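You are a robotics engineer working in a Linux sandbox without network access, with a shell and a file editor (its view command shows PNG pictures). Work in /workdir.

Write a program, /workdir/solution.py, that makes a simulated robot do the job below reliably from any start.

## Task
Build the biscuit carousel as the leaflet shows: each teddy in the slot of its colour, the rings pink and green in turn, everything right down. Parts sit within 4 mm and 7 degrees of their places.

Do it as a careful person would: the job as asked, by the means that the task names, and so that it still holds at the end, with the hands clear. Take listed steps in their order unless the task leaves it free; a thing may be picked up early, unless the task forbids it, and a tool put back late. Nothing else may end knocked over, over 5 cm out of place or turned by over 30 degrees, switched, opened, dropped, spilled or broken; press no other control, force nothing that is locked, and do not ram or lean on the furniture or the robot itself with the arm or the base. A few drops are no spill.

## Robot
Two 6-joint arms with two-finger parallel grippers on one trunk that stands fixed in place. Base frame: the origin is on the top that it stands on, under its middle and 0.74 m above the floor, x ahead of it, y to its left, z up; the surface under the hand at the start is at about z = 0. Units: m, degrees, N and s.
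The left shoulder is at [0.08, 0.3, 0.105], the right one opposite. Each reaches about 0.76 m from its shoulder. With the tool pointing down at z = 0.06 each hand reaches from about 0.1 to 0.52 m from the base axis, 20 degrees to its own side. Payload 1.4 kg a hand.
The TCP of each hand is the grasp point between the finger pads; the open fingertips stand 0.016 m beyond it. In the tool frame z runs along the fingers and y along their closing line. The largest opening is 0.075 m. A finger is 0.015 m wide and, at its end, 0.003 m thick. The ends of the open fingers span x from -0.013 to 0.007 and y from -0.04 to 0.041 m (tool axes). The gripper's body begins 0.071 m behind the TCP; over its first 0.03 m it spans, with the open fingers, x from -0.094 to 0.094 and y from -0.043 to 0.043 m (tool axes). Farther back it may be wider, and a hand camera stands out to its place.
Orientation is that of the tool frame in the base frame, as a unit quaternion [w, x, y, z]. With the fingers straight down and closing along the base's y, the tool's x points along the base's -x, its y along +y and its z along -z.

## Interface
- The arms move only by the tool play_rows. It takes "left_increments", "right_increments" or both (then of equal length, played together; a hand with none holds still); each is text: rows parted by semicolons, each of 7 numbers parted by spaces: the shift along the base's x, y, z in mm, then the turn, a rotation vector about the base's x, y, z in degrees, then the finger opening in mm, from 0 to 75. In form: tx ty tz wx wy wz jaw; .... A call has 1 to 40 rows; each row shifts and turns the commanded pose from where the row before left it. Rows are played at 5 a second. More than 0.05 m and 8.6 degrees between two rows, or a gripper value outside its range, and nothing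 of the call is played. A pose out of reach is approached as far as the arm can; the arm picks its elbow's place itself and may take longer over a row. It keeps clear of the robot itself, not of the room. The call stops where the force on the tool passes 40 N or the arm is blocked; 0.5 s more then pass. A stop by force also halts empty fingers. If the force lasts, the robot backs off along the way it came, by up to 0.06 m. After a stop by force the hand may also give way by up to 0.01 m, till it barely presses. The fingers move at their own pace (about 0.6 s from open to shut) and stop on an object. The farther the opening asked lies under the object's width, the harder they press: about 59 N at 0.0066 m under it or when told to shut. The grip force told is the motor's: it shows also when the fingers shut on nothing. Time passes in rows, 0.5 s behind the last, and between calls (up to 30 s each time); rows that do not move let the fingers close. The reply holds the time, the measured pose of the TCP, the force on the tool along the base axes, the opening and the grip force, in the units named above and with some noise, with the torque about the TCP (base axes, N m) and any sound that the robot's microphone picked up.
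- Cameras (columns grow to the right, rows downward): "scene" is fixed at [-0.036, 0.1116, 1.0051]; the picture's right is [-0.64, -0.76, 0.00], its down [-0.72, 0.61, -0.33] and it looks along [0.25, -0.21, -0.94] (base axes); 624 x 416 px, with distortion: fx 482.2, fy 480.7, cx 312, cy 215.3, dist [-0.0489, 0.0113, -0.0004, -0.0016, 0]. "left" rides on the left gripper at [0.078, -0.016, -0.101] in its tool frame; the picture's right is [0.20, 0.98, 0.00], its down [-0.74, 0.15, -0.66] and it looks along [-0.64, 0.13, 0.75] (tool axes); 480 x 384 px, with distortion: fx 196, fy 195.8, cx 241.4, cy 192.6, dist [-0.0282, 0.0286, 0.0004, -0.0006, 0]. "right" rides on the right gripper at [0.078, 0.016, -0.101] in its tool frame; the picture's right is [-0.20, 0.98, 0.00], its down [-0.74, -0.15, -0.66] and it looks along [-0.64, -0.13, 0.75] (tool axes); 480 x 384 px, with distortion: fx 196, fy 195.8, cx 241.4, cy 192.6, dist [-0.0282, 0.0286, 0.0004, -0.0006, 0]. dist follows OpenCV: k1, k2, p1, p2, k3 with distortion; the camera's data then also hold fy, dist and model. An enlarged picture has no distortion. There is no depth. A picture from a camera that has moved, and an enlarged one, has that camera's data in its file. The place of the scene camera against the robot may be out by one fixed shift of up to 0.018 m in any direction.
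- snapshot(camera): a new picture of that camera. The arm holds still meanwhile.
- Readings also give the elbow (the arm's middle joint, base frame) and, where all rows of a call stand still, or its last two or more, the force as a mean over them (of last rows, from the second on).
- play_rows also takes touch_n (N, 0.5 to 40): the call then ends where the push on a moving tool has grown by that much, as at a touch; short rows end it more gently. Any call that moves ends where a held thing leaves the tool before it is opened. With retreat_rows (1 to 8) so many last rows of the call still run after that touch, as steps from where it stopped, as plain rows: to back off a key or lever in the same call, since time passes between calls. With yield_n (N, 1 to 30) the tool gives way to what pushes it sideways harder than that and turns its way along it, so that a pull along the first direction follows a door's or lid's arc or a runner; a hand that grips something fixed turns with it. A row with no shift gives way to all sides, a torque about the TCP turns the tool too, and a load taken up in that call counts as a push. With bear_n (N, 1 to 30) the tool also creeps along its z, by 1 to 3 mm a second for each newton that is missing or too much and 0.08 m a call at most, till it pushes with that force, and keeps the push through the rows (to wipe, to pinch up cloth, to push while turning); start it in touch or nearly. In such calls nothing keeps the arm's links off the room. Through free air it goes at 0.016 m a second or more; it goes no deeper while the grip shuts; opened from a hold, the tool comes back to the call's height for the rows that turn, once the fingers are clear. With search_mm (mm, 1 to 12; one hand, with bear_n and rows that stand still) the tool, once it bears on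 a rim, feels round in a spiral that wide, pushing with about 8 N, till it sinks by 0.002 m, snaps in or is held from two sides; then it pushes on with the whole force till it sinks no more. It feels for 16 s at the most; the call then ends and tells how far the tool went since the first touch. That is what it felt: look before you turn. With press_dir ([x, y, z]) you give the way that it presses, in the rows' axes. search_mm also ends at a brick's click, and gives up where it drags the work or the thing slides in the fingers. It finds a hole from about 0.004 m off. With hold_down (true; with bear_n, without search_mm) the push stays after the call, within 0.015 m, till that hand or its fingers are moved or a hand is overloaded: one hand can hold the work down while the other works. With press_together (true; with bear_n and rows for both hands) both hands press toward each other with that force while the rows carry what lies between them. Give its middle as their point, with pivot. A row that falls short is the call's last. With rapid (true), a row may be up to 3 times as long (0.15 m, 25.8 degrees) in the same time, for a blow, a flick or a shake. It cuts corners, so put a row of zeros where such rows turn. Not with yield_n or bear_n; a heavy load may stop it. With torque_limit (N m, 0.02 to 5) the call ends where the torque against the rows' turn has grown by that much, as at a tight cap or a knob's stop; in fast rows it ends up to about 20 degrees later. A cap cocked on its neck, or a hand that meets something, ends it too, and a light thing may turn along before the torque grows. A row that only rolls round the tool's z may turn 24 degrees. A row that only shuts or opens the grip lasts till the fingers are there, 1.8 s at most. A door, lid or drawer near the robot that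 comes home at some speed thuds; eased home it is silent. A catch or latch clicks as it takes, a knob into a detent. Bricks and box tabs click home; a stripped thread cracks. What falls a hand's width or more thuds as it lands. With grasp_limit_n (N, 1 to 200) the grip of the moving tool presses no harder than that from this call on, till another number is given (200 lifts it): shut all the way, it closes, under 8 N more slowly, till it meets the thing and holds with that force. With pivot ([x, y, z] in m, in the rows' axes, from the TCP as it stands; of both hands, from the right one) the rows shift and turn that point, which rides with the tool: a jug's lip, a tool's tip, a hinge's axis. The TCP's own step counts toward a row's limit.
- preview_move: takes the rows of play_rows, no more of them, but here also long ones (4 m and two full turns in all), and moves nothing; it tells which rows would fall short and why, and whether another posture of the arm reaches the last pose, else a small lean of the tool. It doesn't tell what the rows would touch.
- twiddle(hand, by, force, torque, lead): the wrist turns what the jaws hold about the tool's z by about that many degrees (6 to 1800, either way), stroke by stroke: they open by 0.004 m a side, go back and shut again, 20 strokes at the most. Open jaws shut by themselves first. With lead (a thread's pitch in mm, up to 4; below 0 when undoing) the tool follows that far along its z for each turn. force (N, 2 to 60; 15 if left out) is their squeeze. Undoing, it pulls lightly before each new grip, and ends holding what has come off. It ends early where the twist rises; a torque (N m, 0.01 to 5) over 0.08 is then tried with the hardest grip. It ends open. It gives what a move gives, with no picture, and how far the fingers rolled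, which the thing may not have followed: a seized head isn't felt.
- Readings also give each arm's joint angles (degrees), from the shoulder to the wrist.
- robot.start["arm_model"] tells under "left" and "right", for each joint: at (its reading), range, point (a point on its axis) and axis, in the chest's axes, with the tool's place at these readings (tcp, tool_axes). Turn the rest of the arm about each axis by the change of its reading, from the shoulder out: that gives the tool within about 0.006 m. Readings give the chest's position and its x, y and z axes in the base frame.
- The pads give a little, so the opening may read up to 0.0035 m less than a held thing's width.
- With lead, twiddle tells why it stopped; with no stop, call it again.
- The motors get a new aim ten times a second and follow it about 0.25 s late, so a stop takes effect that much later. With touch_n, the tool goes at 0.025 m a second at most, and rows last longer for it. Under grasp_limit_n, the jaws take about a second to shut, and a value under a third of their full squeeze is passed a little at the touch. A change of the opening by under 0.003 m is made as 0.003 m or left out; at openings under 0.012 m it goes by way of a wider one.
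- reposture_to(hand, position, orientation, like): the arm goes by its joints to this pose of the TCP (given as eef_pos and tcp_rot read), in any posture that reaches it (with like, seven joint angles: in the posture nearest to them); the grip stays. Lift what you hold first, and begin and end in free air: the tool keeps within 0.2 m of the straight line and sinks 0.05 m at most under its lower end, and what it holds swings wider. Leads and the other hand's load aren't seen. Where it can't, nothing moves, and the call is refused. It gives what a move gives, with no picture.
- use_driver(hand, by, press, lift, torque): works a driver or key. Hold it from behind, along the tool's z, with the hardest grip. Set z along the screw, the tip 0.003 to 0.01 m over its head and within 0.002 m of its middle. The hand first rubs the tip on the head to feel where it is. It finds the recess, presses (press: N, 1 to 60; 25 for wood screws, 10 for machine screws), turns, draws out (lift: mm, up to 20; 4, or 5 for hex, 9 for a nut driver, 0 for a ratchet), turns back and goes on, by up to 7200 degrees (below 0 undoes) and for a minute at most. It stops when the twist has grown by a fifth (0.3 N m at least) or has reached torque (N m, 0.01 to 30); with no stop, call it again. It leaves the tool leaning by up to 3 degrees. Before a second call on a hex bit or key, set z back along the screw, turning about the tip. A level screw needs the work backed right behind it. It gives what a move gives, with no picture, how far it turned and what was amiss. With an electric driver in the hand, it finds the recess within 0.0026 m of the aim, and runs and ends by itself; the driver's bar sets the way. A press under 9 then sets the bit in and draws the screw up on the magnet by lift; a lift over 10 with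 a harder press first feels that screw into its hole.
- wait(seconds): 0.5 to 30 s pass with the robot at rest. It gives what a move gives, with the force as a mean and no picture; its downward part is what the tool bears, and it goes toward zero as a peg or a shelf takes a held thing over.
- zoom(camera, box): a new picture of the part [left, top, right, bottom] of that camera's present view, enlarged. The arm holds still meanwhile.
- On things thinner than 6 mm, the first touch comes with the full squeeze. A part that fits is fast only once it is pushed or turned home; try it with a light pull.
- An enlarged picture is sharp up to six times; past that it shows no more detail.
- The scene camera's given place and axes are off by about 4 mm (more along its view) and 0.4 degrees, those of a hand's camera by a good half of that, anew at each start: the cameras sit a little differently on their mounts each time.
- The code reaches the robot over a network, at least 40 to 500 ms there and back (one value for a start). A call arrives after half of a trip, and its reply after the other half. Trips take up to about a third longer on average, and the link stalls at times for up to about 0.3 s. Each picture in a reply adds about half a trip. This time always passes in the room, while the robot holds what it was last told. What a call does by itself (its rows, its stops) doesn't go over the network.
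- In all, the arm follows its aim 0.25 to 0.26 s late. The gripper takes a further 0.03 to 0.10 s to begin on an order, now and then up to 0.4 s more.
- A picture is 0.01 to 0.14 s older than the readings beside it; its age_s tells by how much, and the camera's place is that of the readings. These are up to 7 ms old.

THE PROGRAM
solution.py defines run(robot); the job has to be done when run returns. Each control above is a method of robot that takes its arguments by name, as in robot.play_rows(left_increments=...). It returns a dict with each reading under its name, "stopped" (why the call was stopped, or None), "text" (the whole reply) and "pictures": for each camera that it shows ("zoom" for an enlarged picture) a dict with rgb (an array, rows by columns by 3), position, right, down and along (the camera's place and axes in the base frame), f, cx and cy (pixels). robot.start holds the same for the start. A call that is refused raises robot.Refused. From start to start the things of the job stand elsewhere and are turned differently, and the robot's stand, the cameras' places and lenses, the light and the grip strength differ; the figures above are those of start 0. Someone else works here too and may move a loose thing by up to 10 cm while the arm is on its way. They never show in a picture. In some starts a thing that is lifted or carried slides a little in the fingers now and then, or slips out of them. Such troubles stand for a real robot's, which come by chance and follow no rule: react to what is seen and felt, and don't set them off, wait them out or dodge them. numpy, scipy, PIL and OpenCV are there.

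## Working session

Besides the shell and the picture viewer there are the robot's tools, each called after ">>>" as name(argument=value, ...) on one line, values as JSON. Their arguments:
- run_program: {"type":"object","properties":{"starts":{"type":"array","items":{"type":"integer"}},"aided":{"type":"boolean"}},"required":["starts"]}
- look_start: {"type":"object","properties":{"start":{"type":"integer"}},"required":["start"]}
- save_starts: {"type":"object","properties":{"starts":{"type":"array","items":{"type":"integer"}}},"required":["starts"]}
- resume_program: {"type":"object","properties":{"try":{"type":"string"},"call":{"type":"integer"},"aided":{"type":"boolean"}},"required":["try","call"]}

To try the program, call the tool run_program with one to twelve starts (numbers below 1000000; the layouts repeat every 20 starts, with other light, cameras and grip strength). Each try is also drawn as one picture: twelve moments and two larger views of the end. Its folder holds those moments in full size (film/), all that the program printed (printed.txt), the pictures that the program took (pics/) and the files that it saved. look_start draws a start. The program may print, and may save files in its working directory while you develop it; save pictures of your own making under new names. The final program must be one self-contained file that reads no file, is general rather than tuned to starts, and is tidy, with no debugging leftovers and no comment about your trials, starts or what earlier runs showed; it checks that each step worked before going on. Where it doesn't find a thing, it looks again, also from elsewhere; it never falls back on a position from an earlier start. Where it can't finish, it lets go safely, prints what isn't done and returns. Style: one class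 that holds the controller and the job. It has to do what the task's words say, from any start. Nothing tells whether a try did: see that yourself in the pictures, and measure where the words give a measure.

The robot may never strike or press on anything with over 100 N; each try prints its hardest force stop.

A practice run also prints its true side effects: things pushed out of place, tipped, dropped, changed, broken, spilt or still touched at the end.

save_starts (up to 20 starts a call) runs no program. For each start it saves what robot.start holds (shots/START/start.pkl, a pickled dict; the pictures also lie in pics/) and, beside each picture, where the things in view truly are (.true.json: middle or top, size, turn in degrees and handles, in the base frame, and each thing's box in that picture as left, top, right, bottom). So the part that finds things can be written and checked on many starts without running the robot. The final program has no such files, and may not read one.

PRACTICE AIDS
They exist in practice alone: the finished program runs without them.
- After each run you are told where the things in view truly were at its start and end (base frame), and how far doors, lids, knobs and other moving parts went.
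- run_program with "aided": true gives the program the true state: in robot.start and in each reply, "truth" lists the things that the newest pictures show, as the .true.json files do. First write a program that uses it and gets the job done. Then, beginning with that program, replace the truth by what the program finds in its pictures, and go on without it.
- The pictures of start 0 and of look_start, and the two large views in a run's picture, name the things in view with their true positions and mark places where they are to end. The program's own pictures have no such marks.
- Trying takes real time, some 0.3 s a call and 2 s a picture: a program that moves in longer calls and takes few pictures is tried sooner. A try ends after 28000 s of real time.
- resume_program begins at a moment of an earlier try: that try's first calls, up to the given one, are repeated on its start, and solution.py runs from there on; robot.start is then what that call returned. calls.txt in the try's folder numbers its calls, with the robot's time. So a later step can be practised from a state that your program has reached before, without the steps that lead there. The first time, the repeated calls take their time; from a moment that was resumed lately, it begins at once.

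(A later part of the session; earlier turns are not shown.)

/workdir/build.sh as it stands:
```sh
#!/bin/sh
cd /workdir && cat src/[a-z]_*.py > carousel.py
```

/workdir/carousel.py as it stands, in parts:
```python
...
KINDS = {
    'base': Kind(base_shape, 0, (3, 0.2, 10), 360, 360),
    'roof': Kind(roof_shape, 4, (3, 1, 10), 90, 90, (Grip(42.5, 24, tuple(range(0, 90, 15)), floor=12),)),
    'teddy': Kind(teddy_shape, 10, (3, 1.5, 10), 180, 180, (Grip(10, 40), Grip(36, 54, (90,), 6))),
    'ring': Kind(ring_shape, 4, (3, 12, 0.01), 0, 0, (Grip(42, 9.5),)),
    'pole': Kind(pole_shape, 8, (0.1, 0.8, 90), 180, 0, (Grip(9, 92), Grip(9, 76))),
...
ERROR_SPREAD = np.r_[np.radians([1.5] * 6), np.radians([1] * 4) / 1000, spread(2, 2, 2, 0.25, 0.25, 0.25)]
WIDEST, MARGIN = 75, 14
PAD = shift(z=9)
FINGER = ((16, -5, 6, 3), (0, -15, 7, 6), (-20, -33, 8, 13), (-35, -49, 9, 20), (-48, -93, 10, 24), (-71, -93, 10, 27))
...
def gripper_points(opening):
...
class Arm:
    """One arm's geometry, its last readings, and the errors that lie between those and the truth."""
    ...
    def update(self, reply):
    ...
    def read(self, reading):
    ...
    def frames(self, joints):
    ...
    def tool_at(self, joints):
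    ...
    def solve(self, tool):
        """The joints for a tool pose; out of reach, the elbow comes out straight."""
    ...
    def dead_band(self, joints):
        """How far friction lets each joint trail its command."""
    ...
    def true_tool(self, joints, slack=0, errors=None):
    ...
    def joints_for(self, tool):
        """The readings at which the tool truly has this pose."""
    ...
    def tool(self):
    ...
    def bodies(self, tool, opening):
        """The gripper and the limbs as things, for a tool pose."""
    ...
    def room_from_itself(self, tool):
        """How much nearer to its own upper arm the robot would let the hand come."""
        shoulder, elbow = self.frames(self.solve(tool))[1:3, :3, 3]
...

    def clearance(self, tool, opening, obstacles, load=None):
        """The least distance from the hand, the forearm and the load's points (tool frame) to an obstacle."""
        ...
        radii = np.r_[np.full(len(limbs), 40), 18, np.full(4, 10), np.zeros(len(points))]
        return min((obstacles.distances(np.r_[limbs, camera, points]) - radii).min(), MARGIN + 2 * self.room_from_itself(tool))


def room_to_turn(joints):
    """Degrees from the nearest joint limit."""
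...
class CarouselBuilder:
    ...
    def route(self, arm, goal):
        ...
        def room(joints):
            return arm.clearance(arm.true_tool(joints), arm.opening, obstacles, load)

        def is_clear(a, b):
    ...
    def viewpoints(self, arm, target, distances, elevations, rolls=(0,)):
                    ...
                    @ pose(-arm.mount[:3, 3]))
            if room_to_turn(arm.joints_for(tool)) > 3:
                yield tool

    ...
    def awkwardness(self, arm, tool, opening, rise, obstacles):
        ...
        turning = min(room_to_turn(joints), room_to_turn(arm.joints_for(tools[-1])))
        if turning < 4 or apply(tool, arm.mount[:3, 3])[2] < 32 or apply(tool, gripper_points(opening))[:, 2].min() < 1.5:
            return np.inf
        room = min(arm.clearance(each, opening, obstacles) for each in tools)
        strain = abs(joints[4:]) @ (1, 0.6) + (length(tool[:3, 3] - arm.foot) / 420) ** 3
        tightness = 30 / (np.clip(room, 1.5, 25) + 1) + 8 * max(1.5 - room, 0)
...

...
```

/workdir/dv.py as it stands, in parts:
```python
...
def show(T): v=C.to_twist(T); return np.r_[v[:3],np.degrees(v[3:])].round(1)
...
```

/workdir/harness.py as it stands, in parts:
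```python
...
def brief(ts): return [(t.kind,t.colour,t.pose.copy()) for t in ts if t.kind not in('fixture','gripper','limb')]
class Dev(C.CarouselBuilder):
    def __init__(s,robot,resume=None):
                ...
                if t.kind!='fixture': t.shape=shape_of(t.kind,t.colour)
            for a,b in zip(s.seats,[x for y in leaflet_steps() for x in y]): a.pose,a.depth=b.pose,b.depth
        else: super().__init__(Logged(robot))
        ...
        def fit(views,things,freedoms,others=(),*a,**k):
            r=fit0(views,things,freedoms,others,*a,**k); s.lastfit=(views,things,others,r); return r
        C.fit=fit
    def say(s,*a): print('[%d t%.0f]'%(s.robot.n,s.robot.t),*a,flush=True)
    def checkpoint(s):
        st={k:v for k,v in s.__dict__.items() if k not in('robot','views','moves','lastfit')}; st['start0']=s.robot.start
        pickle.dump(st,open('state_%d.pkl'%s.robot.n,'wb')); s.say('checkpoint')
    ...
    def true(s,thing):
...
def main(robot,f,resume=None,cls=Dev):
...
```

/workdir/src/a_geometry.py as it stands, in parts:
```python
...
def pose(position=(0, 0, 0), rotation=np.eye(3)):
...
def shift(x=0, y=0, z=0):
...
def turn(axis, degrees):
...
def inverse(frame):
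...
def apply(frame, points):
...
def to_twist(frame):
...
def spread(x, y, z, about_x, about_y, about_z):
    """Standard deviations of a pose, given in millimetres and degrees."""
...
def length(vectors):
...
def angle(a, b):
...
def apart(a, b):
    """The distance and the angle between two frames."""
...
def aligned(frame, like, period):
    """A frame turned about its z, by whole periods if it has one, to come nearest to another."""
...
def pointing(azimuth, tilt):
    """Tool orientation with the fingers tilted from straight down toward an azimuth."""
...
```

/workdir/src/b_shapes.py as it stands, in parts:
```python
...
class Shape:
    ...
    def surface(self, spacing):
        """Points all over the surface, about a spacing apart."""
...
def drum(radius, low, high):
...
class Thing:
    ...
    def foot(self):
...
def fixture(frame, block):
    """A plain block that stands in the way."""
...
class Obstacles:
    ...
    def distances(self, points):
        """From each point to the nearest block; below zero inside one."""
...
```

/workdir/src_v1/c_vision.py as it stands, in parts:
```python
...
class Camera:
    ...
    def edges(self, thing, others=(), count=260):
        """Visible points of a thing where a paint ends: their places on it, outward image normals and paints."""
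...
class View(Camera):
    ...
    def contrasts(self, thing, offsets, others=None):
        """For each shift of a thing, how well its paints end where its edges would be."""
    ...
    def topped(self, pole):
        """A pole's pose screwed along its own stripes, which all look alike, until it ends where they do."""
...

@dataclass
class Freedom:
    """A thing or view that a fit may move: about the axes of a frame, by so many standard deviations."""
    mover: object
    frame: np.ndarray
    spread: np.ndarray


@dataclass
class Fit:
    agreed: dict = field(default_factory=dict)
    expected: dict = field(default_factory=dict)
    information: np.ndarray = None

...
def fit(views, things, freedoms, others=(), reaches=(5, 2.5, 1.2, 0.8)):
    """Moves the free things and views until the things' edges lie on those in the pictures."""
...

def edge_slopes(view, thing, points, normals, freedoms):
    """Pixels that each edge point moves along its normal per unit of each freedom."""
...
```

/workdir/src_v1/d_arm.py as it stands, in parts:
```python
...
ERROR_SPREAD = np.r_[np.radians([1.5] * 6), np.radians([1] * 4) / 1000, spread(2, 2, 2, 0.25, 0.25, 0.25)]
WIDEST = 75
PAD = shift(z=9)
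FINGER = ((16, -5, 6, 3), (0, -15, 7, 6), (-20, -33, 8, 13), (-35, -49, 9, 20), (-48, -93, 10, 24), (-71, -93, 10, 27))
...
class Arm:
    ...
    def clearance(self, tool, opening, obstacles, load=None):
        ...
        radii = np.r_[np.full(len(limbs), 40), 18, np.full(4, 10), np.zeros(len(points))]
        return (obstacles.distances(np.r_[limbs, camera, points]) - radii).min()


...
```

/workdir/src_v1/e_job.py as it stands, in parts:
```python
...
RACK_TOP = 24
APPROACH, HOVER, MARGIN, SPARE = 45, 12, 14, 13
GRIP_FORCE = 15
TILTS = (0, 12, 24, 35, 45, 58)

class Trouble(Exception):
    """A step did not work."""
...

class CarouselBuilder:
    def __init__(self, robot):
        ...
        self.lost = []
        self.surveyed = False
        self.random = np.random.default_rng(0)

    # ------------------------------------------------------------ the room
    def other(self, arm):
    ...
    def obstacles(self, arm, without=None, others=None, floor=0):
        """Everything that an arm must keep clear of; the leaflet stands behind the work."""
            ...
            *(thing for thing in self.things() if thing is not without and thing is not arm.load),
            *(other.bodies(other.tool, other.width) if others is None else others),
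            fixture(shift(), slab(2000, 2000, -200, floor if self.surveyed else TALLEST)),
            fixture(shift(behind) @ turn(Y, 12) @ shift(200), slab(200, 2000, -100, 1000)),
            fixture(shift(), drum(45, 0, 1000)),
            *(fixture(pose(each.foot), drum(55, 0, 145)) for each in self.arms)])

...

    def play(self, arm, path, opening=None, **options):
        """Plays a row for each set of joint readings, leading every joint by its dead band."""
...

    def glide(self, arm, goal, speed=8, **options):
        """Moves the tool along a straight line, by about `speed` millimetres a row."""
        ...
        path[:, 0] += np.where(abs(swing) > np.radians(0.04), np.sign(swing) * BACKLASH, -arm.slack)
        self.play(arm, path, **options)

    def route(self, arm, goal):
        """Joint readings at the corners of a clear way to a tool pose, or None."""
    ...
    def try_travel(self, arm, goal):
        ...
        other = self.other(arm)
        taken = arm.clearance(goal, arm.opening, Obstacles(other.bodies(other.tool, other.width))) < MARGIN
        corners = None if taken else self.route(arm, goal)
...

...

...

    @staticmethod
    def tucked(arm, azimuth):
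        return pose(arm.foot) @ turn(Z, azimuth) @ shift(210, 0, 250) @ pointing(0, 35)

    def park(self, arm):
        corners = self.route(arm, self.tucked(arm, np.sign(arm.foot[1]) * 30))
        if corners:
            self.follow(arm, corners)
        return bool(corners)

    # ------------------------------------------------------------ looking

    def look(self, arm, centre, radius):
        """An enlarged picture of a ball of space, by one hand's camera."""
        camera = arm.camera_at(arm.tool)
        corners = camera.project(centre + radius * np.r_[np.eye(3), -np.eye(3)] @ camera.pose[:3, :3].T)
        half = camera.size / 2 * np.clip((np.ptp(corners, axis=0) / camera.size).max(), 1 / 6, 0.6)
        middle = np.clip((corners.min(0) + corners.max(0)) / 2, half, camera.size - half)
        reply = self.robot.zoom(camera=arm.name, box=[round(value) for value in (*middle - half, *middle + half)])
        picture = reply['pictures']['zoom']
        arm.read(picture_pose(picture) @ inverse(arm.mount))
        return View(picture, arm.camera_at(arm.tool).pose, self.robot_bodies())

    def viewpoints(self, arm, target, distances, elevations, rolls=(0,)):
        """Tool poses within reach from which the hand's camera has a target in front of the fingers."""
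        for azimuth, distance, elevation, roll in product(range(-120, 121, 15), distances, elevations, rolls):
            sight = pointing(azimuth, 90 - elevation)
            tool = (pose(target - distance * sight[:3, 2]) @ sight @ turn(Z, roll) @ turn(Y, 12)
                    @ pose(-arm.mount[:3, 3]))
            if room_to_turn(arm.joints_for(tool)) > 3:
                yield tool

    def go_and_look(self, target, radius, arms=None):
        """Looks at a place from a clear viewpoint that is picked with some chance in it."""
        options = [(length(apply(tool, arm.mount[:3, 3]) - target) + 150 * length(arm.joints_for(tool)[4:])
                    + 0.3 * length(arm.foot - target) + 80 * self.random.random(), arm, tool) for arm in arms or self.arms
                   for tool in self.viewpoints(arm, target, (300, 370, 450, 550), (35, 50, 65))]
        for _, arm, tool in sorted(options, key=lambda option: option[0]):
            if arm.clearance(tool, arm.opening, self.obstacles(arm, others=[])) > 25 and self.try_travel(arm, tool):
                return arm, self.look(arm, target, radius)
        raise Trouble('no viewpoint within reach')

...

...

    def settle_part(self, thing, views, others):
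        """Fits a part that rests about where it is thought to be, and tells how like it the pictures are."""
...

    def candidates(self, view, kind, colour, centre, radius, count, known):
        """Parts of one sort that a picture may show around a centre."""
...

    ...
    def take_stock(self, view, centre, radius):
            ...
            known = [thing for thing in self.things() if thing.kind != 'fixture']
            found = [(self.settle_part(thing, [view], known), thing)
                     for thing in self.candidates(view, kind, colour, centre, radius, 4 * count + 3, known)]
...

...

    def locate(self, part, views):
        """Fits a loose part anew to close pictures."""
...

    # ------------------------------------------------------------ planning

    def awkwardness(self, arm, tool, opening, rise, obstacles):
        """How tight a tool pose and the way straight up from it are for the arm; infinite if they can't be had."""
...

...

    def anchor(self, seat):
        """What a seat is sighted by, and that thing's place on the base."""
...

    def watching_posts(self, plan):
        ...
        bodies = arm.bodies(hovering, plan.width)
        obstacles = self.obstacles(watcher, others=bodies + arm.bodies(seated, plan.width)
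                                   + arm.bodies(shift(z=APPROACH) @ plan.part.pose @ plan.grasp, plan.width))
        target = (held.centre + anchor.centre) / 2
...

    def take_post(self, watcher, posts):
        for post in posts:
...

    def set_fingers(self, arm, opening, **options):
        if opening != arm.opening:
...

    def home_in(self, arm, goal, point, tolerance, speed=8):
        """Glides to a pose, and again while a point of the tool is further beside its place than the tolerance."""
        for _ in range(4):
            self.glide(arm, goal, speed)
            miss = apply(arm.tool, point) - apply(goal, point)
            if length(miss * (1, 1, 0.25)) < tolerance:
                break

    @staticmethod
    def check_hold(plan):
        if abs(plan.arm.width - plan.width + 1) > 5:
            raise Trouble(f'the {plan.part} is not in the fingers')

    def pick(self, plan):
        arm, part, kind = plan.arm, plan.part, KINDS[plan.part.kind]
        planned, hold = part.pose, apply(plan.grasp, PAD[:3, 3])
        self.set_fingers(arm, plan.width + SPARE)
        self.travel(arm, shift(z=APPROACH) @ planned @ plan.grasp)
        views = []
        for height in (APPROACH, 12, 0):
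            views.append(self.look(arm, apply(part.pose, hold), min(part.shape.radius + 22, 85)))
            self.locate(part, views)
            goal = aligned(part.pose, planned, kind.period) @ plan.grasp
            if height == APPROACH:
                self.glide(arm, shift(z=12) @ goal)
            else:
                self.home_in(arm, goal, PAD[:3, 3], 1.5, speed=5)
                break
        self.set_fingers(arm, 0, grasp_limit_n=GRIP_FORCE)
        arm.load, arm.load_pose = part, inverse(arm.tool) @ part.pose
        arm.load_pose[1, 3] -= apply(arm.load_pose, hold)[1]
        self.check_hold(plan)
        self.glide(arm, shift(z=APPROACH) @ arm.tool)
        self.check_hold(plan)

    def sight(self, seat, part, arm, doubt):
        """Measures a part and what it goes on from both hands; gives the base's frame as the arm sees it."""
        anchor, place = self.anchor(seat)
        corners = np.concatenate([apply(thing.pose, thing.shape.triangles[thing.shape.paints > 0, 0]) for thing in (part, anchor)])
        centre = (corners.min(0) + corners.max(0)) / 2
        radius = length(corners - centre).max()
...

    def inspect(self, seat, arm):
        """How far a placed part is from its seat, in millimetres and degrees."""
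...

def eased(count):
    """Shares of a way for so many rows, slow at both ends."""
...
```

```bash
cd /workdir; python3 - <<'E'
def sub(path,a,b):
    s=open(path).read(); assert s.count(a)==1,(path,s.count(a),a[:60]); open(path,'w').write(s.replace(a,b))
def between(path,a,b,new):
    s=open(path).read(); i=s.index(a); j=s.index(b,i); open(path,'w').write(s[:i]+new+s[j:])
p='src/e_job.py'
sub(p,"APPROACH, HOVER, MARGIN, SPARE = 45, 12, 14, 13\nGRIP_FORCE = 15\n","LIFT, HOVER, SPARE = 45, 12, 13\nGRIP_STIFFNESS, GRIP_STEP = 9, 0.7\n")
between(p,"@dataclass\nclass Plan:","class CarouselBuilder",'''@dataclass
class Plan:
    cost: float
    arm: Arm
    part: Thing
    seat: Seat
    width: float  # between the fingers
    grasp: np.ndarray  # the tool in the part's frame
    delivery: np.ndarray  # the tool in the base's frame, with the part in its seat
    short: float  # height above the seat at which the part is let go


''')
sub(p,"        self.surveyed = False\n","        self.surveyed = False\n        self.origin = None\n")
sub(p,"            fixture(shift(), drum(45, 0, 1000)),","            fixture(shift(), drum(58, 0, 1000)),")
sub(p,"*(other.bodies(other.tool, other.width) if others is None else others),","*(other.bodies(other.tool, WIDEST) if others is None else others),")
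sub(p,"Obstacles(other.bodies(other.tool, other.width))) < MARGIN","Obstacles(other.bodies(other.tool, WIDEST))) < MARGIN")
between(p,"    def play(self","    def glide(",'''    def play(self, arm, path, in_touch=False):
        """Plays a row for each set of joint readings, leading every joint by its dead band."""
        lead, last, rows = arm.solve(arm.command) - arm.joints, arm.joints, []
        driven = abs(path[-1] - arm.joints) > np.radians(0.3)
        for joints in path:
            moving, way, band = abs(joints - last) > np.radians(0.04), np.sign(joints - last), arm.dead_band(joints)
            lead = np.where(moving, way * np.clip(way * lead, band, 2 * band), lead)
            last = np.where(moving, joints, last)
            command = arm.tool_at(last + lead)
            step = np.r_[command[:3, 3] - arm.command[:3, 3], np.degrees(to_twist(command @ inverse(arm.command))[3:])]
            cuts = int(max(length(step[:3]) / 48, length(step[3:]) / 8.3)) + 1
            rows += [(*step / cuts, arm.opening)] * cuts
            arm.command = command
        for first in range(0, len(rows), 40):
            self.send(arm, rows[first:first + 40])
        if not in_touch:
            miss = arm.joints - path[-1]
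            arm.command = arm.tool_at(last + lead + 0.25 * driven * np.clip(miss, -0.012, 0.012))
            if abs(miss).max() > np.radians(3):
                raise Trouble(f'the {arm.name} arm did not get where it was sent')

    def send(self, arm, rows):
        text = ';'.join(' '.join(f'{value:.3f}' for value in row) for row in rows)
        reply = self.robot.play_rows(**{arm.name + '_increments': text})
        for each in self.arms:
            each.update(reply)
        if reply['stopped'] or 'out of reach' in reply['text']:
            arm.command = arm.reading
            raise Trouble(f'the {arm.name} arm stopped: {reply["stopped"] or "out of reach"}')

    def set_fingers(self, arm, *openings):
        arm.opening = openings[-1]
        self.send(arm, [(0, 0, 0, 0, 0, 0, opening) for opening in openings])

''')
sub(p,"def glide(self, arm, goal, speed=8, **options):","def glide(self, arm, goal, speed=8, in_touch=False):")
sub(p,"        self.play(arm, path, **options)\n\n    def route","        self.play(arm, path, in_touch)\n\n    def route")
between(p,"    def settle_part(","    def candidates(",'''    def settle_part(self, thing, view, others):
        """Fits a part that rests about where it is thought to be, and tells how like it the picture is."""
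        kind = KINDS[thing.kind]
        thing.pose = shift(z=kind.rest_height - thing.foot[2]) @ thing.pose
        rise, lean, yaw = kind.leeway
        freedom = Freedom(thing, pose(thing.foot), spread(10, 10, rise, lean, lean, yaw))
        result = fit([view], [thing], [freedom], others + self.rack_under(thing))
        if thing.kind == 'ring' and angle(thing.pose[:3, 2], Z) < 7:
            thing.pose = pose(thing.foot)
            result = fit([view], [thing], [Freedom(thing, thing.pose, spread(5, 5, 3, 0.3, 0.3, 0.01))], others, (2, 1))
        return (result.share(thing) + view.contrasts(thing, np.zeros((1, 3)), others)[0]) / 2

''')
sub(p,"self.settle_part(thing, [view], known)","self.settle_part(thing, view, known)")
between(p,"    def locate(","    # ------------------------------------------------------------ planning",'''    def lose(self, part):
        self.loose.remove(part)
        self.lost.append(part.foot * (1, 1, 0))

    def locate(self, part, view):
        """Fits a loose part anew to a close picture."""
        others = [thing for thing in self.things() if thing is not part and thing.kind != 'fixture']
        tries = [Thing(part.kind, part.colour, part.pose),
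                 *self.candidates(view, part.kind, part.colour, part.foot, 24, 4, [])]
        likeness, best = max(((self.settle_part(thing, view, others), thing) for thing in tries), key=lambda item: item[0])
        if likeness < KINDS[part.kind].likeness - 0.2 or length(best.foot - part.foot) > 30:
            self.lose(part)
            raise Trouble(f'the {part} is not where it was')
        part.pose = view.topped(best) if part.kind == 'pole' else best.pose

''')
between(p,"    def awkwardness(","    def anchor(",'''    @staticmethod
    def awkwardness(arm, tool, width, rise, obstacles):
        """How tight a tool pose and the way straight up from it are for the arm; infinite if they can't be had."""
        tools, opening = [shift(z=height) @ tool for height in np.linspace(0, rise, int(rise / 25) + 2)], round(width + SPARE)
        joints = arm.joints_for(tool)
        turning = min(room_to_turn(joints), room_to_turn(arm.joints_for(tools[-1])))
        if (turning < 4 or apply(tool, arm.mount[:3, 3])[2] < 32 or apply(tool, gripper_points(opening))[:, 2].min() < 1.5
                or min(arm.room_from_itself(tool), arm.room_from_itself(tools[-1])) < 0):
            return np.inf
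        room = min(arm.clearance(each, opening, obstacles) for each in tools)
        strain = abs(joints[4:]) @ (1, 0.6) + (length(tool[:3, 3] - arm.foot) / 420) ** 3
        tightness = 30 / (np.clip(room, 1.5, 25) + 1) + 8 * max(1.5 - room, 0)
        failures = sum((apart(tool, failed) < (130, 12)).all() for failed in arm.failed_at)
        return tightness + 30 / (turning + 2) + strain + 4 * failures if room > -3 else np.inf

    @staticmethod
    def grasps(kind):
        """Grips, each with the tool poses in a part's frame that it allows."""
        for grip, tilt in product(kind.grips, TILTS):
            tips = 7 * np.cos(np.radians(tilt)) + 6 * np.sin(np.radians(tilt))
            for bearing in grip.bearings:
                yield grip, shift(z=max(grip.height, grip.floor + tips + 2.5)) @ pointing(bearing, tilt) @ inverse(PAD)

    @staticmethod
    def approach_height(part, grasp):
        """How far above its grasp the fingers are well clear of a part."""
        return max(LIFT, apply(part.pose, part.shape.triangles)[..., 2].max() - (part.pose @ grasp)[2, 3] + 35)

    def delivery(self, arm, seat, grasp, width, obstacles):
        """The easiest way to seat a part that is held by a grasp: its cost, the tool's pose and the fall that is left."""
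        tools = [seat.pose @ spun @ grasp for spun in KINDS[seat.kind].turns]
        return min(((self.awkwardness(arm, shift(z=short) @ self.base.pose @ tool, width, seat.depth + HOVER - short, obstacles)
                     + short / 2, tool, short) for tool in tools for short in ((0, 8, 16) if seat.depth > 50 else (0,))),
                   key=lambda item: item[0])

    def plans(self, seat):
        """Each arm's easiest way to bring a fitting part to a seat, the better one first."""
        kind, best = KINDS[seat.kind], []
        parts = [part for part in self.loose if (part.kind, part.colour) == (seat.kind, seat.colour)]
        for arm in [arm for arm in self.arms if arm.load] or self.arms:
            around, plans = {part: self.obstacles(arm, part, [], -100) for part in [None, *parts]}, []
            if arm.load:
                cost, *delivery = self.delivery(arm, seat, inverse(arm.load_pose), arm.width, around[None])
                plans.append(Plan(cost, arm, arm.load, seat, arm.width, inverse(arm.load_pose), *delivery))
            for grip, grasp in [] if arm.load else self.grasps(kind):
                placing, *delivery = self.delivery(arm, seat, grasp, grip.width, around[None])
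                placing += grip.penalty + abs(angle(grasp[:3, 2], -Z) - 20) / 30
                for part, spun in product(parts, kind.turns if placing < np.inf else []):
                    picking = self.awkwardness(arm, part.on_top @ spun @ grasp, grip.width,
                                               self.approach_height(part, spun @ grasp), around[part])
                    plans.append(Plan(picking + placing, arm, part, seat, grip.width, spun @ grasp, *delivery))
            best += sorted(plans, key=lambda plan: plan.cost)[:1]
        return sorted((plan for plan in best if plan.cost < np.inf), key=lambda plan: plan.cost)

''')
sub(p,"""others=bodies + arm.bodies(seated, plan.width)
                                   + arm.bodies(shift(z=APPROACH) @ plan.part.pose @ plan.grasp, plan.width))""","""others=[
            body for tool in (hovering, seated, shift(z=LIFT) @ plan.part.pose @ plan.grasp) for body in arm.bodies(tool, WIDEST)])""")
between(p,"    def set_fingers(self, arm, opening, **options):","def eased(",'''    def home_in(self, arm, goal, point, tolerance, speed=8):
        """Glides to a pose, and again while a point of the tool is further beside its place than the tolerance."""
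        for _ in range(4):
            self.glide(arm, goal, speed)
            miss = apply(arm.tool, point) - apply(goal, point)
            if length(miss * (1, 1, 0.25)) < tolerance:
                break

    def grip(self, arm, part, width):
        """Shuts the fingers by small steps until they press; they take such steps only from a wider opening."""
        squeeze = KINDS[part.kind].squeeze
        for step in range(7):
            opening = max(width - squeeze / GRIP_STIFFNESS - step * GRIP_STEP, 0)
            self.set_fingers(arm, *[arm.width + 3.5] * min(step, 1), opening)
            if arm.squeeze > 0.55 * squeeze:
                return
        self.lose(part)
        raise Trouble(f'the fingers did not meet the {part}')

    @staticmethod
    def check_hold(arm):
        if arm.squeeze < 1:
            raise Trouble(f'the {arm.load} has left the fingers')

    def pick(self, plan):
        arm, part, period = plan.arm, plan.part, KINDS[plan.part.kind].period
        planned, hold = part.pose, apply(plan.grasp, PAD[:3, 3])

        def measured_grasp():
            self.locate(part, self.look(arm, apply(part.pose, hold), min(part.shape.radius + 22, 85)))
            return aligned(part.pose, planned, period) @ plan.grasp

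        self.set_fingers(arm, plan.width + SPARE)
        self.travel(arm, shift(z=self.approach_height(part, plan.grasp)) @ planned @ plan.grasp)
        goal = measured_grasp()
        self.glide(arm, shift(z=arm.tool[2, 3] - goal[2, 3] - 5) @ goal)
        self.glide(arm, shift(z=HOVER) @ goal)
        self.home_in(arm, measured_grasp(), PAD[:3, 3], 1.5, speed=5)
        self.grip(arm, part, plan.width)
        self.origin = arm.tool
        arm.load, arm.load_pose = part, inverse(arm.tool) @ aligned(part.pose, planned, period)
        arm.load_pose[1, 3] -= apply(arm.load_pose, hold)[1]
        self.glide(arm, shift(z=LIFT) @ arm.tool)
        self.check_hold(arm)

    def sight(self, seat, part, arm):
        """Measures a part and what it goes on from both hands; gives the base's frame and the part's share of edges."""
        anchor, place = self.anchor(seat)
        corners = np.concatenate([apply(thing.pose, thing.shape.triangles[thing.shape.paints > 0, 0]) for thing in (part, anchor)])
        centre = (corners.min(0) + corners.max(0)) / 2
        views = [self.look(each, centre, length(corners - centre).max()) for each in (arm, self.other(arm))]
        seen = Thing(anchor.kind, anchor.colour, anchor.pose)
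        others = [thing for thing in self.things() if thing is not anchor and thing is not part]
        wobble, pad = KINDS[part.kind].wobble, arm.tool @ PAD

        def settle(start, reaches):
            part.pose = start
            freedoms = [Freedom(part, pad, spread(3, 1, 3, wobble * 0.7, wobble, wobble * 0.7)) if part is arm.load else
                        Freedom(part, pose(part.centre), spread(4, 4, 4, wobble, wobble, wobble)),
                        Freedom(seen, pose(seen.centre), spread(4, 4, 3, 1, 1, 1.5)),
                        Freedom(views[1], pose(centre), spread(3, 3, 3, 0.5, 0.5, 0.5))]
            result = fit(views, [part, seen], freedoms, others, reaches)
            return result.share(part), result.share(seen), part.pose, seen.pose

        best = settle(part.pose, (7, 4, 2.5, 1.2, 0.8))
        if part is arm.load:
            start = slid(views, part, pad, 8 * wobble, [seen, *others])
            if (apart(start @ pose(part.shape.centre), part.pose @ pose(part.shape.centre)) > (2.5, 4)).any():
                best = max(best, settle(start, (2.5, 1.2, 0.8)), key=lambda item: item[0] + 0.03 * (item is best))
        share, anchor_share, part.pose, seen.pose = best
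        if anchor_share < 0.4:
            raise Trouble(f'the {anchor.kind} is not where it was')
        return seen.pose @ inverse(place), share

    def aim(self, plan):
        """The tool pose that puts the held part in its seat, as the cameras see both now."""
        arm, part = plan.arm, plan.part
        self.check_hold(arm)
        frame, share = self.sight(plan.seat, part, arm)
        if share < 0.25:
            raise Trouble(f'the {part} is not to be seen in the fingers')
        arm.load_pose = inverse(arm.tool) @ part.pose
        planned = frame @ plan.delivery
        goal = aligned(frame @ plan.seat.pose, planned @ arm.load_pose, KINDS[part.kind].period) @ inverse(arm.load_pose)
        if (apart(goal, planned) > (12, 8)).any():
            raise Trouble(f'the {part} lies otherwise in the fingers than planned')
        return goal

    def insert(self, plan, nudge):
        """Lowers the held part into its seat, and tells whether it is seen to be down."""
        arm, depth = plan.arm, plan.seat.depth
        self.glide(arm, shift(z=depth + 7) @ self.aim(plan), 4)
        goal = self.aim(plan)
        self.home_in(arm, shift(*nudge, depth + 4) @ goal, arm.load_pose[:3, 3], 1, 3)
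        for height in [depth - 14] * int(depth > 30) + [plan.short - 2]:
            self.glide(arm, shift(z=height) @ goal, 4, in_touch=True)
            if arm.tool[2, 3] - goal[2, 3] > height + 8:
                break
        goal = self.aim(plan)
        return arm.tool[2, 3] - goal[2, 3] < plan.short + 5

    def place(self, plan):
        arm, part, seat = plan.arm, plan.part, plan.seat
        for attempt in range(4):
            if self.insert(plan, self.random.normal(0, min(attempt, 1.5), 2)):
                break
            self.glide(arm, shift(z=seat.pose[2, 3] + seat.depth + HOVER - part.foot[2]) @ arm.tool, in_touch=True)
        else:
            raise Trouble(f'the {part} does not go in')
        self.set_fingers(arm, plan.width + SPARE)
        arm.load = None
        self.loose.remove(part)
        seat.part, part.pose = part, aligned(self.base.pose @ seat.pose, part.pose, KINDS[part.kind].period)
        self.glide(arm, shift(z=seat.depth + HOVER + 15 - plan.short) @ arm.tool)

    def inspect(self, seat, arm):
        """Checks that a part that was let go sits in its seat."""
        part = seat.part
        seen = Thing(part.kind, part.colour, part.pose)
        seat.part = None
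        try:
            frame, share = self.sight(seat, seen, arm)
        finally:
            seat.part = part
        middle = pose(part.shape.centre)
        off = apart(aligned(frame @ seat.pose, seen.pose, KINDS[part.kind].period) @ middle, seen.pose @ middle)
        return off

    def ordered(self, step):
        """A step's seats, those far from the robot first."""
        return sorted(step, key=lambda seat: -apply(self.base.pose, seat.pose[:3, 3])[0])

    def fill(self, seat):
        plans = self.plans(seat)
        if not plans:
            raise Trouble(f'no arm can bring a {seat} to its seat')
        plan, posts = next(((plan, posts) for plan in plans if (posts := self.watching_posts(plan))), (plans[0], []))
        arm, watcher = plan.arm, self.other(plan.arm)
        if watcher.opening != WIDEST:
            self.set_fingers(watcher, WIDEST)
        post = self.take_post(watcher, posts)
        try:
            if not arm.load:
                self.pick(plan)
            self.travel(arm, shift(z=seat.depth + HOVER) @ self.base.pose @ plan.delivery)
            self.take_post(watcher, posts if post is None else [post, *posts])
            self.place(plan)
        except Trouble:
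            arm.failed_at.append(arm.tool)
            raise
        self.inspect(seat, arm)

    def complete(self, seat):
        for arm in self.arms:
            arm.failed_at.clear()
        for _ in range(5):
            try:
                self.survey()
                return self.fill(seat)
            except Trouble as trouble:
                print(f'Trying again: {trouble}.')
                self.recover()
        raise Trouble(f'the {seat} could not be placed')

    def recover(self):
        """Takes both hands straight up into free air."""
        for arm in self.arms:
            if arm.load and arm.squeeze < 1:
                self.lose(arm.load)
                arm.load = None
            if not arm.load:
                self.set_fingers(arm, min(arm.width + 6, WIDEST))
            for _ in range(7):
                load = apply(arm.load_pose, arm.load.shape.surface(8)) if arm.load else None
                higher = shift(z=20) @ arm.tool
                if (arm.clearance(arm.tool, arm.opening, self.obstacles(arm, others=[], floor=60), load) > 8
                        or room_to_turn(arm.joints_for(higher)) < 1):
                    break
                self.glide(arm, higher, in_touch=True)

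    def rise(self):
        for arm in self.arms:
            self.glide(arm, pose(arm.tool[:3, 3] + (-5, 0, 50)) @ pointing(0, 15), speed=15)
            self.follow(arm, [arm.joints_for(self.tucked(arm, 0))])

    def build(self):
        self.rise()
        self.calibrate()
        for step in self.steps:
            for seat in self.ordered(step):
                if not seat.part:
                    self.complete(seat)
        for arm in self.arms:
            self.park(arm)


''')
sub('src/c_vision.py',"def edge_slopes(",'''def slid(views, part, pad, widest, others):
    """Where pictures show a held part best, if it may have shifted and turned between the pads."""
    steps = np.arange(-16.5, 17, 1.5)
    offsets = np.array([(x, 0, z) for x in steps for z in steps]) @ pad[:3, :3].T
    tries = []
    for pitch in np.arange(-(widest // 6), widest // 6 + 1) * 6:
        probe = Thing(part.kind, part.colour, pad @ turn(Y, pitch) @ inverse(pad) @ part.pose)
        scores = sum(view.contrasts(probe, offsets, others) for view in views) - 0.004 * (length(offsets) + abs(pitch))
        tries.append((scores.max(), pose(offsets[scores.argmax()]) @ probe.pose))
    return max(tries, key=lambda item: item[0])[1]


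def edge_slopes(''')

# harness
h='harness.py'
between(h,"    def play(s","    def look(",'''    def play(s,arm,path,in_touch=False):
        q0=arm.joints; l0=arm.solve(arm.command)-q0
        try: super().play(arm,path,in_touch)
        finally: s.moves.append(dict(n=s.robot.n,arm=arm.name,q0=q0,l0=l0,path=np.array(path),q=arm.joints,touch=in_touch))
    def glide(s,arm,goal,speed=8,in_touch=False):
        a=arm.tool; super().glide(arm,goal,speed,in_touch)
        if arm.load and speed<8: s.say('  glide',(goal[:3,3]-a[:3,3]).round(1),'miss',(apply(arm.tool,arm.load_pose[:3,3])-apply(goal,arm.load_pose[:3,3])).round(1),'F',s.robot.last[arm.name+'_force'],'sq',arm.squeeze)
''')
between(h,"    def locate(s","    def settle_part(",'''    def locate(s,part,view):
        was=part.pose; s.best=0
        try: super().locate(part,view)
        finally:
            s.say(' locate v%d'%(len(s.views)-1),part.kind,'like %.2f'%s.best,part.centre.round(1),'moved',show(inverse(was)@part.pose),s.true(part)); view.rec['fitted']=(view.pose,brief([part]))
''')
between(h,"    def sight(s","    def inspect(",'''    def sight(s,seat,part,arm):
        was=part.pose; r=None; s.fits=[]; s.lastfit=None
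        try: r=super().sight(seat,part,arm); return r
        finally:
          if s.lastfit:
            views,things,others,res=s.lastfit; F=arm.tool@PAD if part is arm.load else pose(part.centre)
            for v in views: v.rec['fitted']=(v.pose,brief(things))
            s.say(' sight v%d'%(len(s.views)-2),part.kind,*['%.2f/%d %.2f/%d;'%(q.share(things[0]),q.expected[things[0]],q.share(things[1]),q.expected[things[1]]) for q in s.fits],'part',show(inverse(F)@part.pose@inverse(was)@F),'base',r and show(inverse(s.base.pose)@r[0]),s.true(part))
    def grip(s,arm,*a):
        n=s.robot.n; super().grip(arm,*a); s.say(' held width %.1f force %s steps %d'%(arm.width,arm.squeeze,s.robot.n-n))
    def watching_posts(s,p):
        r=super().watching_posts(p); s.say('PLAN',p.seat,p.arm.name,'cost %.0f tilt %.0f width %d short %d posts %d'%(p.cost,angle(p.grasp[:3,2],-Z),p.width,p.short,len(r))); s.tag=str(p.seat); return r
    def complete(s,seat):
        s.checkpoint(); super().complete(seat)
    def recover(s):
        s.say('RECOVER',[(a.name,str(a.load),a.squeeze,round(a.width,1)) for a in s.arms]); super().recover()
''')
sub(h,"s.lastfit=(views,things,others,r); return r","s.lastfit=(views,things,others,r); s.fits=getattr(s,'fits',[])[-3:]+[r]; return r")
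sub(h,"('robot','views','moves','lastfit')","('robot','views','moves','lastfit','fits')")
sub(h,"            for a,b in zip(s.seats","""            for a in s.arms: a.__dict__.setdefault('failed_at',[]); a.__dict__.setdefault('squeeze',0)
            for a,b in zip(s.seats""")
m='sim.py'
between(m,"    def play(s","    def take_post(",'''    def play(s,arm,path,in_touch=False):
        s.rows+=len(path)+3
        for q in path: assert room_to_turn(q)>-1,('limit',np.degrees(q))
        arm.read(arm.tool_at(path[-1]))
    def set_fingers(s,arm,*o): arm.opening=arm.width=o[-1]; arm.squeeze=10; s.rows+=6
    def look(s,*a): s.rows+=3
    def locate(s,part,views): pass
    def sight(s,seat,part,arm): s.rows+=6; return s.base.pose,1
    def pick(s,p): s.p=p; s.w=p.width; super().pick(p)
''')
E
./build.sh; export OMP_NUM_THREADS=1 OPENBLAS_NUM_THREADS=1; (timeout 570 python3 sim.py "range(0,20,2)" > o1.txt 2>&1 & timeout 570 python3 sim.py "range(1,20,2)" > o2.txt 2>&1; wait); cat o1.txt o2.txt | cut -c1-330
```

```text
0 rR:14(45+8) rR:9(34) rL:11(34) rL:12(34) rR:11(45) tR:14(34) tR:47(58) tL:13(58) tL:12(45) pR:8(45) pL:7(34) pL:8(34) pL:7(34) rR:7(24) mR:15(24) mR:15(24) mR:14(24) mR:16(24) hL:11(45) | sim 713s cpu 52s parks 0
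2 rR:13(24) rR:10(24) rR:8(24) rR:9(24) rR:11(34)! tR:14(24) tL:15(58) tR:12(24) tR:13(24) pR:7(34) pR:8(34) pR:8(34) pR:9(45) rR:7(24) mR:13(24) mR:14(24) mR:14(24) mR:13(24) hR:13(34) | sim 647s cpu 38s parks 0
4 rR:13(45+8) rL:10(34) rL:10(24) rL:10(24) rR:12(45) tL:15(24) tR:15(34) tL:14(11) tL:13(34) pL:8(34) pL:7(34) pL:7(34) pL:7(34) rR:7(24) mR:16(24) mR:15(24) mR:14(24) mR:16(24) hL:12(45) | sim 692s cpu 44s parks 0
6 rR:13(45+8) rR:9(34) rL:10(24) rL:10(34) rL:10(24) tR:15(34) tL:14(11) tR:14(45) tL:13(24) pL:7(34) pL:8(34) pL:7(34) pL:7(34) rR:7(24) mR:15(24) mR:16(24) mR:16(24) mR:14(24) hL:12(45) | sim 703s cpu 45s parks 2
8 rL:14(24) rL:10(24) rL:9(24) rL:10(24) rR:11(45) tL:14(11) tL:13(24) tL:13(11) tL:12(24) pL:7(34) pL:6(34) pL:6(34) pL:6(34) rR:8(34) mL:14(34) mL:15(34) mR:15(24) mL:15(45) hL:11(45) | sim 690s cpu 44s parks 0
10 rR:13(45+8) rL:10(34) rL:10(24) rL:11(34) rL:10(34) tL:18(34) tL:15(34) tL:13(34) tL:12(45) pL:8(34) pL:7(34) pL:8(34) pL:7(34) rR:7(24) mR:16(24) mR:16(24) mR:15(24) mL:16(45) hL:12(45) | sim 704s cpu 47s parks 1
12 rR:13(45+8) rL:10(34) rR:10(34) rR:11(34) rL:11(34) tL:14(45) tR:13(34) tR:15(45) tL:12(45) pL:7(34) pR:8(45) pL:7(34) pR:9(45) rR:7(24) mR:15(24) mR:16(11) mL:16(45)! mL:21(45)! hL:11(45) | sim 725s cpu 45s parks 4
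14 rR:13(45+8) rL:11(34) rL:10(24) rL:11(24) rL:10(24) tL:15(24) tR:14(45) tL:14(24) tL:13(24) pL:8(34) pL:7(34) pL:8(34) pL:7(34) rR:7(24) mR:16(24) mR:15(24) mR:14(24) mR:16(24) hL:11(45) | sim 672s cpu 43s parks 0
16 rL:14(24) rR:10(34) rL:9(24) rL:10(24) rR:13(45) tL:14(24) tL:12(11) tL:14(24) tL:13(24) pL:6(34) pL:7(34) pL:6(34) pL:6(34) rR:7(24) mR:15(24) mL:15(45) mL:16(45) mR:15(24) hL:11(45) | sim 708s cpu 48s parks 1
18 rR:13(45+8) rR:9(34) rL:10(24) rL:10(24) rR:11(34) tR:14(45) tL:15(24) tL:14(45) tL:12(45) pL:8(34) pL:7(34) pL:8(34) pL:7(34) rR:7(24) mR:15(24) mR:15(24) mR:14(24) mR:15(24) hL:11(45) | sim 688s cpu 45s parks 0
1 rR:12(45+8) rR:11(34) rR:10(34) rL:11(34) rL:11(34) tR:15(24) tR:13(45) tL:17(45) tL:13(45) pL:8(34) pR:9(45) pL:7(34) pL:8(45) rR:7(24) mR:15(24) mR:15(24) mR:15(24) mR:14(24) hL:12(45) | sim 709s cpu 53s parks 2
3 rR:13(45+8) rR:9(34) rR:10(34) rL:12(24) rL:11(24) tL:14(45) tR:12(24) tL:13(45) tL:12(45) pL:8(34) pL:7(34) pR:8(45) pL:7(34) rR:7(24) mR:15(24) mR:15(24) mR:14(24) mR:16(24) hL:10(45) | sim 708s cpu 46s parks 0
5 rL:14(24) rL:10(34) rL:9(24) rR:10(34) [pink ring no arm can bring a pink ring to its seat] tL:15(24) tL:13(11) tL:14(24) tL:13(24) pL:7(34) pL:7(34) pL:6(34) pL:7(34) rR:7(24) mR:16(24) mL:15(45) mL:16(45) mR:14(24) hL:12(45) | sim 642s cpu 45s parks 0
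7 rL:14(45+8) rR:9(24) rR:10(34) rR:10(24) rL:11(34) tR:14(24) tR:14(34) tL:15(58)! tL:12(45) pL:7(34) pR:7(34) pR:8(45) pR:9(45) rR:7(24) mR:14(24) mR:15(24) mR:15(24) mR:14(11) hL:11(45) | sim 703s cpu 47s parks 4
9 rR:13(24) rL:11(34) rR:9(24) rL:12(45) rL:11(34) tR:13(24) tR:12(24) tL:14(58) tR:13(45) pR:8(34) pL:7(34) pR:9(34) pR:9(45) rR:7(24) mR:14(24) mR:14(24) mR:15(11) mR:16(24) hL:11(45) | sim 722s cpu 42s parks 0
11 rR:13(45+8) rL:10(34) rR:8(24) rL:11(34) rR:10(34) tL:15(34) tL:14(24) tR:13(34) tL:14(34) pL:7(34) pL:9(34) pL:7(34) pL:8(45) rR:7(24) mR:14(24) mR:15(24) mR:16(24) mR:14(24) hR:11(45) | sim 724s cpu 47s parks 3
13 rR:13(45+8) rL:11(34) rR:10(24) rR:11(45) rL:11(34) tL:15(34) tL:13(58) tR:12(24) tL:12(45) pL:7(34) pL:8(34) pL:7(34) pR:8(34) rR:7(24) mR:15(24) mR:16(24) mR:17(11) mR:15(11) hL:11(45) | sim 720s cpu 47s parks 3
15 rR:13(45+8) rR:9(34) rL:10(34) rL:10(34) rL:11(34) tR:14(45) tL:15(24) tL:15(45) tL:13(45) pL:7(34) pL:9(34) pL:7(34) pL:7(34) rR:7(24) mR:15(24) mR:16(24) mR:16(24) mR:14(24) hL:12(45) | sim 725s cpu 44s parks 4
17 rR:13(24) rR:9(24) rR:9(24) rR:9(34) rR:10(24) tR:14(24) tR:16(34) tR:13(24) tR:13(24) pR:8(34) pR:8(34) pR:8(34) pR:8(45) rR:7(24) mR:14(24) mR:14(24) mR:13(24) mR:13(24) hR:13(45) | sim 639s cpu 38s parks 0
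19 rR:13(24) rR:9(24) rR:8(24) rR:10(24)! rR:10(24) tR:15(24) tR:12(24) tR:12(45) tR:15(34) pR:8(34) pR:8(34) pR:8(34) pR:9(45) rR:7(24) mR:14(24) mR:13(24) mR:13(24) mR:13(24) hR:13(45) | sim 653s cpu 36s parks 1
```

```bash
cd /workdir; export OMP_NUM_THREADS=1; python3 - <<'E'
import pickle,numpy as np,sys
from carousel import *
np.set_printoptions(linewidth=200,suppress=True)
S,F=pickle.load(open('/workdir/selfcol.pkl','rb'))
st=pickle.load(open('/workdir/shots/4/start.pkl','rb')); A={n:Arm(n,st) for n in('left','right')}
P={'tipL':(0,40,14),'tipR':(0,-40,14),'midL':(-20,50,-25),'midR':(-20,-50,-25),'rootbL':(-88,58,-58),'rootbR':(-88,-58,-58),'rootfL':(5,58,-60),'rootfR':(5,-58,-60),'body':(-90,0,-80),'motor':(-90,0,-130),'cam':None}
rows=[];bad=[]
trunk=Obstacles([fixture(shift(),drum(58,0,1000))])
for n,q,o,b in S:
    a=A[n]; fr=a.frames(q); T=fr[-1]; sh,el=fr[1:3,:3,3]
    pts=apply(T,np.array([p if p else a.mount[:3,3] for p in P.values()]))
    segs=[np.linspace(a.foot,a.foot+(0,0,60),4),np.linspace(a.foot+(0,0,60),sh,4),np.linspace(sh,el,25)]
    rows.append(np.concatenate([cdist(pts,s).min(1) for s in segs])); bad.append(b if a.room_from_itself(T)<5 or not b else 2)
R=np.array(rows); bad=np.array(bad); k=len(P)
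print(list(P)); g=R[bad==0].min(0); print(g.reshape(3,k).round(0))
B=R[bad==1]-g; j=B.argmin(1)
for c in np.unique(j): print(['foot','col','upper'][c//k],list(P)[c%k],np.sort(B[j==c,c]).round(0))
E
python3 lay.py | sed -n '1p;6p' | cut -c1-400
```

```text
['tipL', 'tipR', 'midL', 'midR', 'rootbL', 'rootbR', 'rootfL', 'rootfR', 'body', 'motor', 'cam']
[[ 46.  45.  59.  84.  53.  66.  66.  77. 106. 113.  68.]
 [ 58.  57.  49.  48.  52.  56.  52.  52.  95.  85.  54.]
 [ 64.  63.  49.  48.  52.  56.  50.  51.  95.  85.  45.]]
foot tipL [-8.]
foot midL [-7.]
foot midR [-6. -6. -2. -0. 10. 12. 14. 19. 34.]
foot rootfR [-1. 24.]
foot cam [-4. 27.]
col tipL [-6. -2. -0.  0.  2. 24.]
col tipR [-7. -6.]
col midL [-3. -2.]
col midR [-5.]
col rootbL [-8. -6. -3. 10. 12.]
col rootbR [-6. -0. 13.]
col rootfL [-4. -2. -2. 19. 22.]
col rootfR [-3. -3.  7.  8. 10. 21.]
col cam [-2.  7.  8.  9. 10. 10. 10. 11. 11. 12. 12. 12. 13. 13. 14. 14. 14. 14. 15. 15. 18. 22. 22. 24.]
upper rootfL [-3. -0.]
upper cam [ 2.  3.  3.  5.  6.  6.  6.  7.  9.  9.  9. 10. 11. 11. 12. 12. 13. 13. 13. 13. 14. 14. 16. 16. 19. 20. 21. 22. 23. 24. 25.]
0 base:342,-109 tedd:351,65 351,125 351,185 351,245 meri:222,-374/17/t0 221,-324/17/t0 220,-274/17/t0 bisc:279,61/16/t0 69,151/8/t0 281,155/16/t0 239,288/14/t17 pole:416,107 416,155 416,203 419,248
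5 base:352,8 tedd:401,165 401,225 401,285 401,345 meri:263,-302/17/t0 267,-252/17/t0 271,-202/17/t0 275,-152/17/t0 bisc:331,173/16/t0 331,255/16/t0 331,337/16/t0 pole:466,207 466,255 466,303 466,351
```

```bash
cd /workdir; cat > ed.py <<'E'
def sub(path,a,b):
    s=open(path).read(); assert s.count(a)==1,(path,s.count(a),a[:60]); open(path,'w').write(s.replace(a,b))
def between(path,a,b,new):
    s=open(path).read(); i=s.index(a); j=s.index(b,i); open(path,'w').write(s[:i]+new+s[j:])
A,B,V,D,J=['src/'+n+'.py' for n in('a_geometry','b_shapes','c_vision','d_arm','e_job')]
E
python3 - <<'E'
from ed import *
sub(D,"        return min((obstacles.distances(np.r_[limbs, camera, points]) - radii).min(), MARGIN + 2 * self.room_from_itself(tool))","        return (obstacles.distances(np.r_[limbs, camera, points]) - radii).min()")
sub(D,"WIDEST, MARGIN = 75, 14\n","WIDEST = 75\n")
sub(D,'"""How much nearer to its own upper arm the robot would let the hand come."""','"""How much nearer to its own upper arm the hand may come before the robot is apt to refuse."""')
sub(J,"LIFT, HOVER, SPARE = 45, 12, 13","LIFT, HOVER, MARGIN, SPARE = 45, 12, 14, 13")
sub(J,"            return arm.clearance(arm.true_tool(joints), arm.opening, obstacles, load)\n","            tool = arm.true_tool(joints)\n            return min(arm.clearance(tool, arm.opening, obstacles, load), MARGIN + 0.4 * arm.room_from_itself(tool))\n")
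sub(J,"            if room_to_turn(arm.joints_for(tool)) > 3:","            if room_to_turn(arm.joints_for(tool)) > 3 and arm.room_from_itself(tool) > 5:")
sub(J,"""        if (turning < 4 or apply(tool, arm.mount[:3, 3])[2] < 32 or apply(tool, gripper_points(opening))[:, 2].min() < 1.5
                or min(arm.room_from_itself(tool), arm.room_from_itself(tools[-1])) < 0):
            return np.inf
""","""        if turning < 4 or apply(tool, arm.mount[:3, 3])[2] < 32 or apply(tool, gripper_points(opening))[:, 2].min() < 1.5:
            return np.inf
        cramped = -min(arm.room_from_itself(tool), arm.room_from_itself(tools[-1]), 0)
""")
sub(J,"strain + 4 * failures if room > -3 else np.inf","strain + cramped + 4 * failures if room > -3 and cramped < 25 else np.inf")
E
./build.sh; export OMP_NUM_THREADS=1 OPENBLAS_NUM_THREADS=1; (timeout 570 python3 sim.py "[0,12]" > o1.txt 2>&1 & timeout 570 python3 sim.py "[5,7]" > o2.txt 2>&1; wait); cat o1.txt o2.txt | cut -c1-330
cat > solution.py <<'E'
import sys; sys.path.insert(0,'/workdir')
from harness import *
def go(d):
    seat=d.seats[-1]; arm=d.arms[0]
    d.recover()
    for p in d.loose:
        if p.kind=='heart': p.pose=shift(z=8-p.foot[2])@p.pose
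    plan=d.plans(seat)[0]; arm=plan.arm; posts=d.watching_posts(plan); w=d.other(arm); d.set_fingers(w,75); d.take_post(w,posts)
    d.pick(plan); d.travel(arm, shift(z=seat.depth + HOVER) @ d.base.pose @ plan.delivery); d.take_post(w,posts)
    d.glide(arm, shift(z=seat.depth + 7) @ d.aim(plan), 4); goal=d.aim(plan)
    d.home_in(arm, shift(z=seat.depth + 4) @ goal, arm.load_pose[:3, 3], 1, 3)
    for h in (10,4,-2,-8,-14,-20):
        d.glide(arm,shift(z=h)@goal,4,in_touch=True)
        g=d.aim(plan); d.say('H',h,'above seat',(arm.tool[:3,3]-g[:3,3]).round(1))
    d.set_fingers(arm,22); part=arm.load; arm.load=None; d.loose.remove(part); seat.part=part
    d.glide(arm,shift(z=50)@arm.tool); d.inspect(seat,arm)
def run(robot): main(robot,go,('018',487))
E
```

```text
0 rR:14(45+8) rR:9(34) rL:11(34) rL:12(34) rR:11(45) tR:14(34) tR:47(58) tL:13(58) tL:12(45) pR:8(45) pL:7(34) pL:8(34) pL:7(34) rR:7(24) mR:15(24) mR:15(24) mR:14(24) mR:16(24) hL:11(45) | sim 716s cpu 51s parks 0
12 rR:13(45+8) rL:10(34) rR:10(34) rR:11(34) rL:11(34) tL:14(45) tR:13(34) tR:15(45) tL:12(45) pL:7(34) pR:8(45) pL:7(34) pR:9(45) rR:7(24) mR:15(24) mR:16(11) mR:22(11) mR:24(11) hL:11(45) | sim 723s cpu 44s parks 3
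5 rL:14(24) rL:10(34) rL:9(24) rR:10(34) rL:32(24) tL:15(24) tL:13(11) tL:14(24) tL:13(24) pL:7(34) pL:7(34) pL:6(34) pL:7(34) rR:7(24) mR:16(24) mL:15(45) mL:16(45) mR:14(24) hL:12(45) | sim 695s cpu 54s parks 1
7 rL:14(45+8) rR:9(24) rR:10(34) rR:10(24) rL:11(34) tR:14(24) tR:14(34) tL:15(58)! tL:12(45) pL:7(34) pR:7(34) pR:8(45) pR:9(45) rR:7(24) mR:14(24) mR:15(24) mR:15(24) mR:14(11) hL:11(45) | sim 703s cpu 45s parks 4
```

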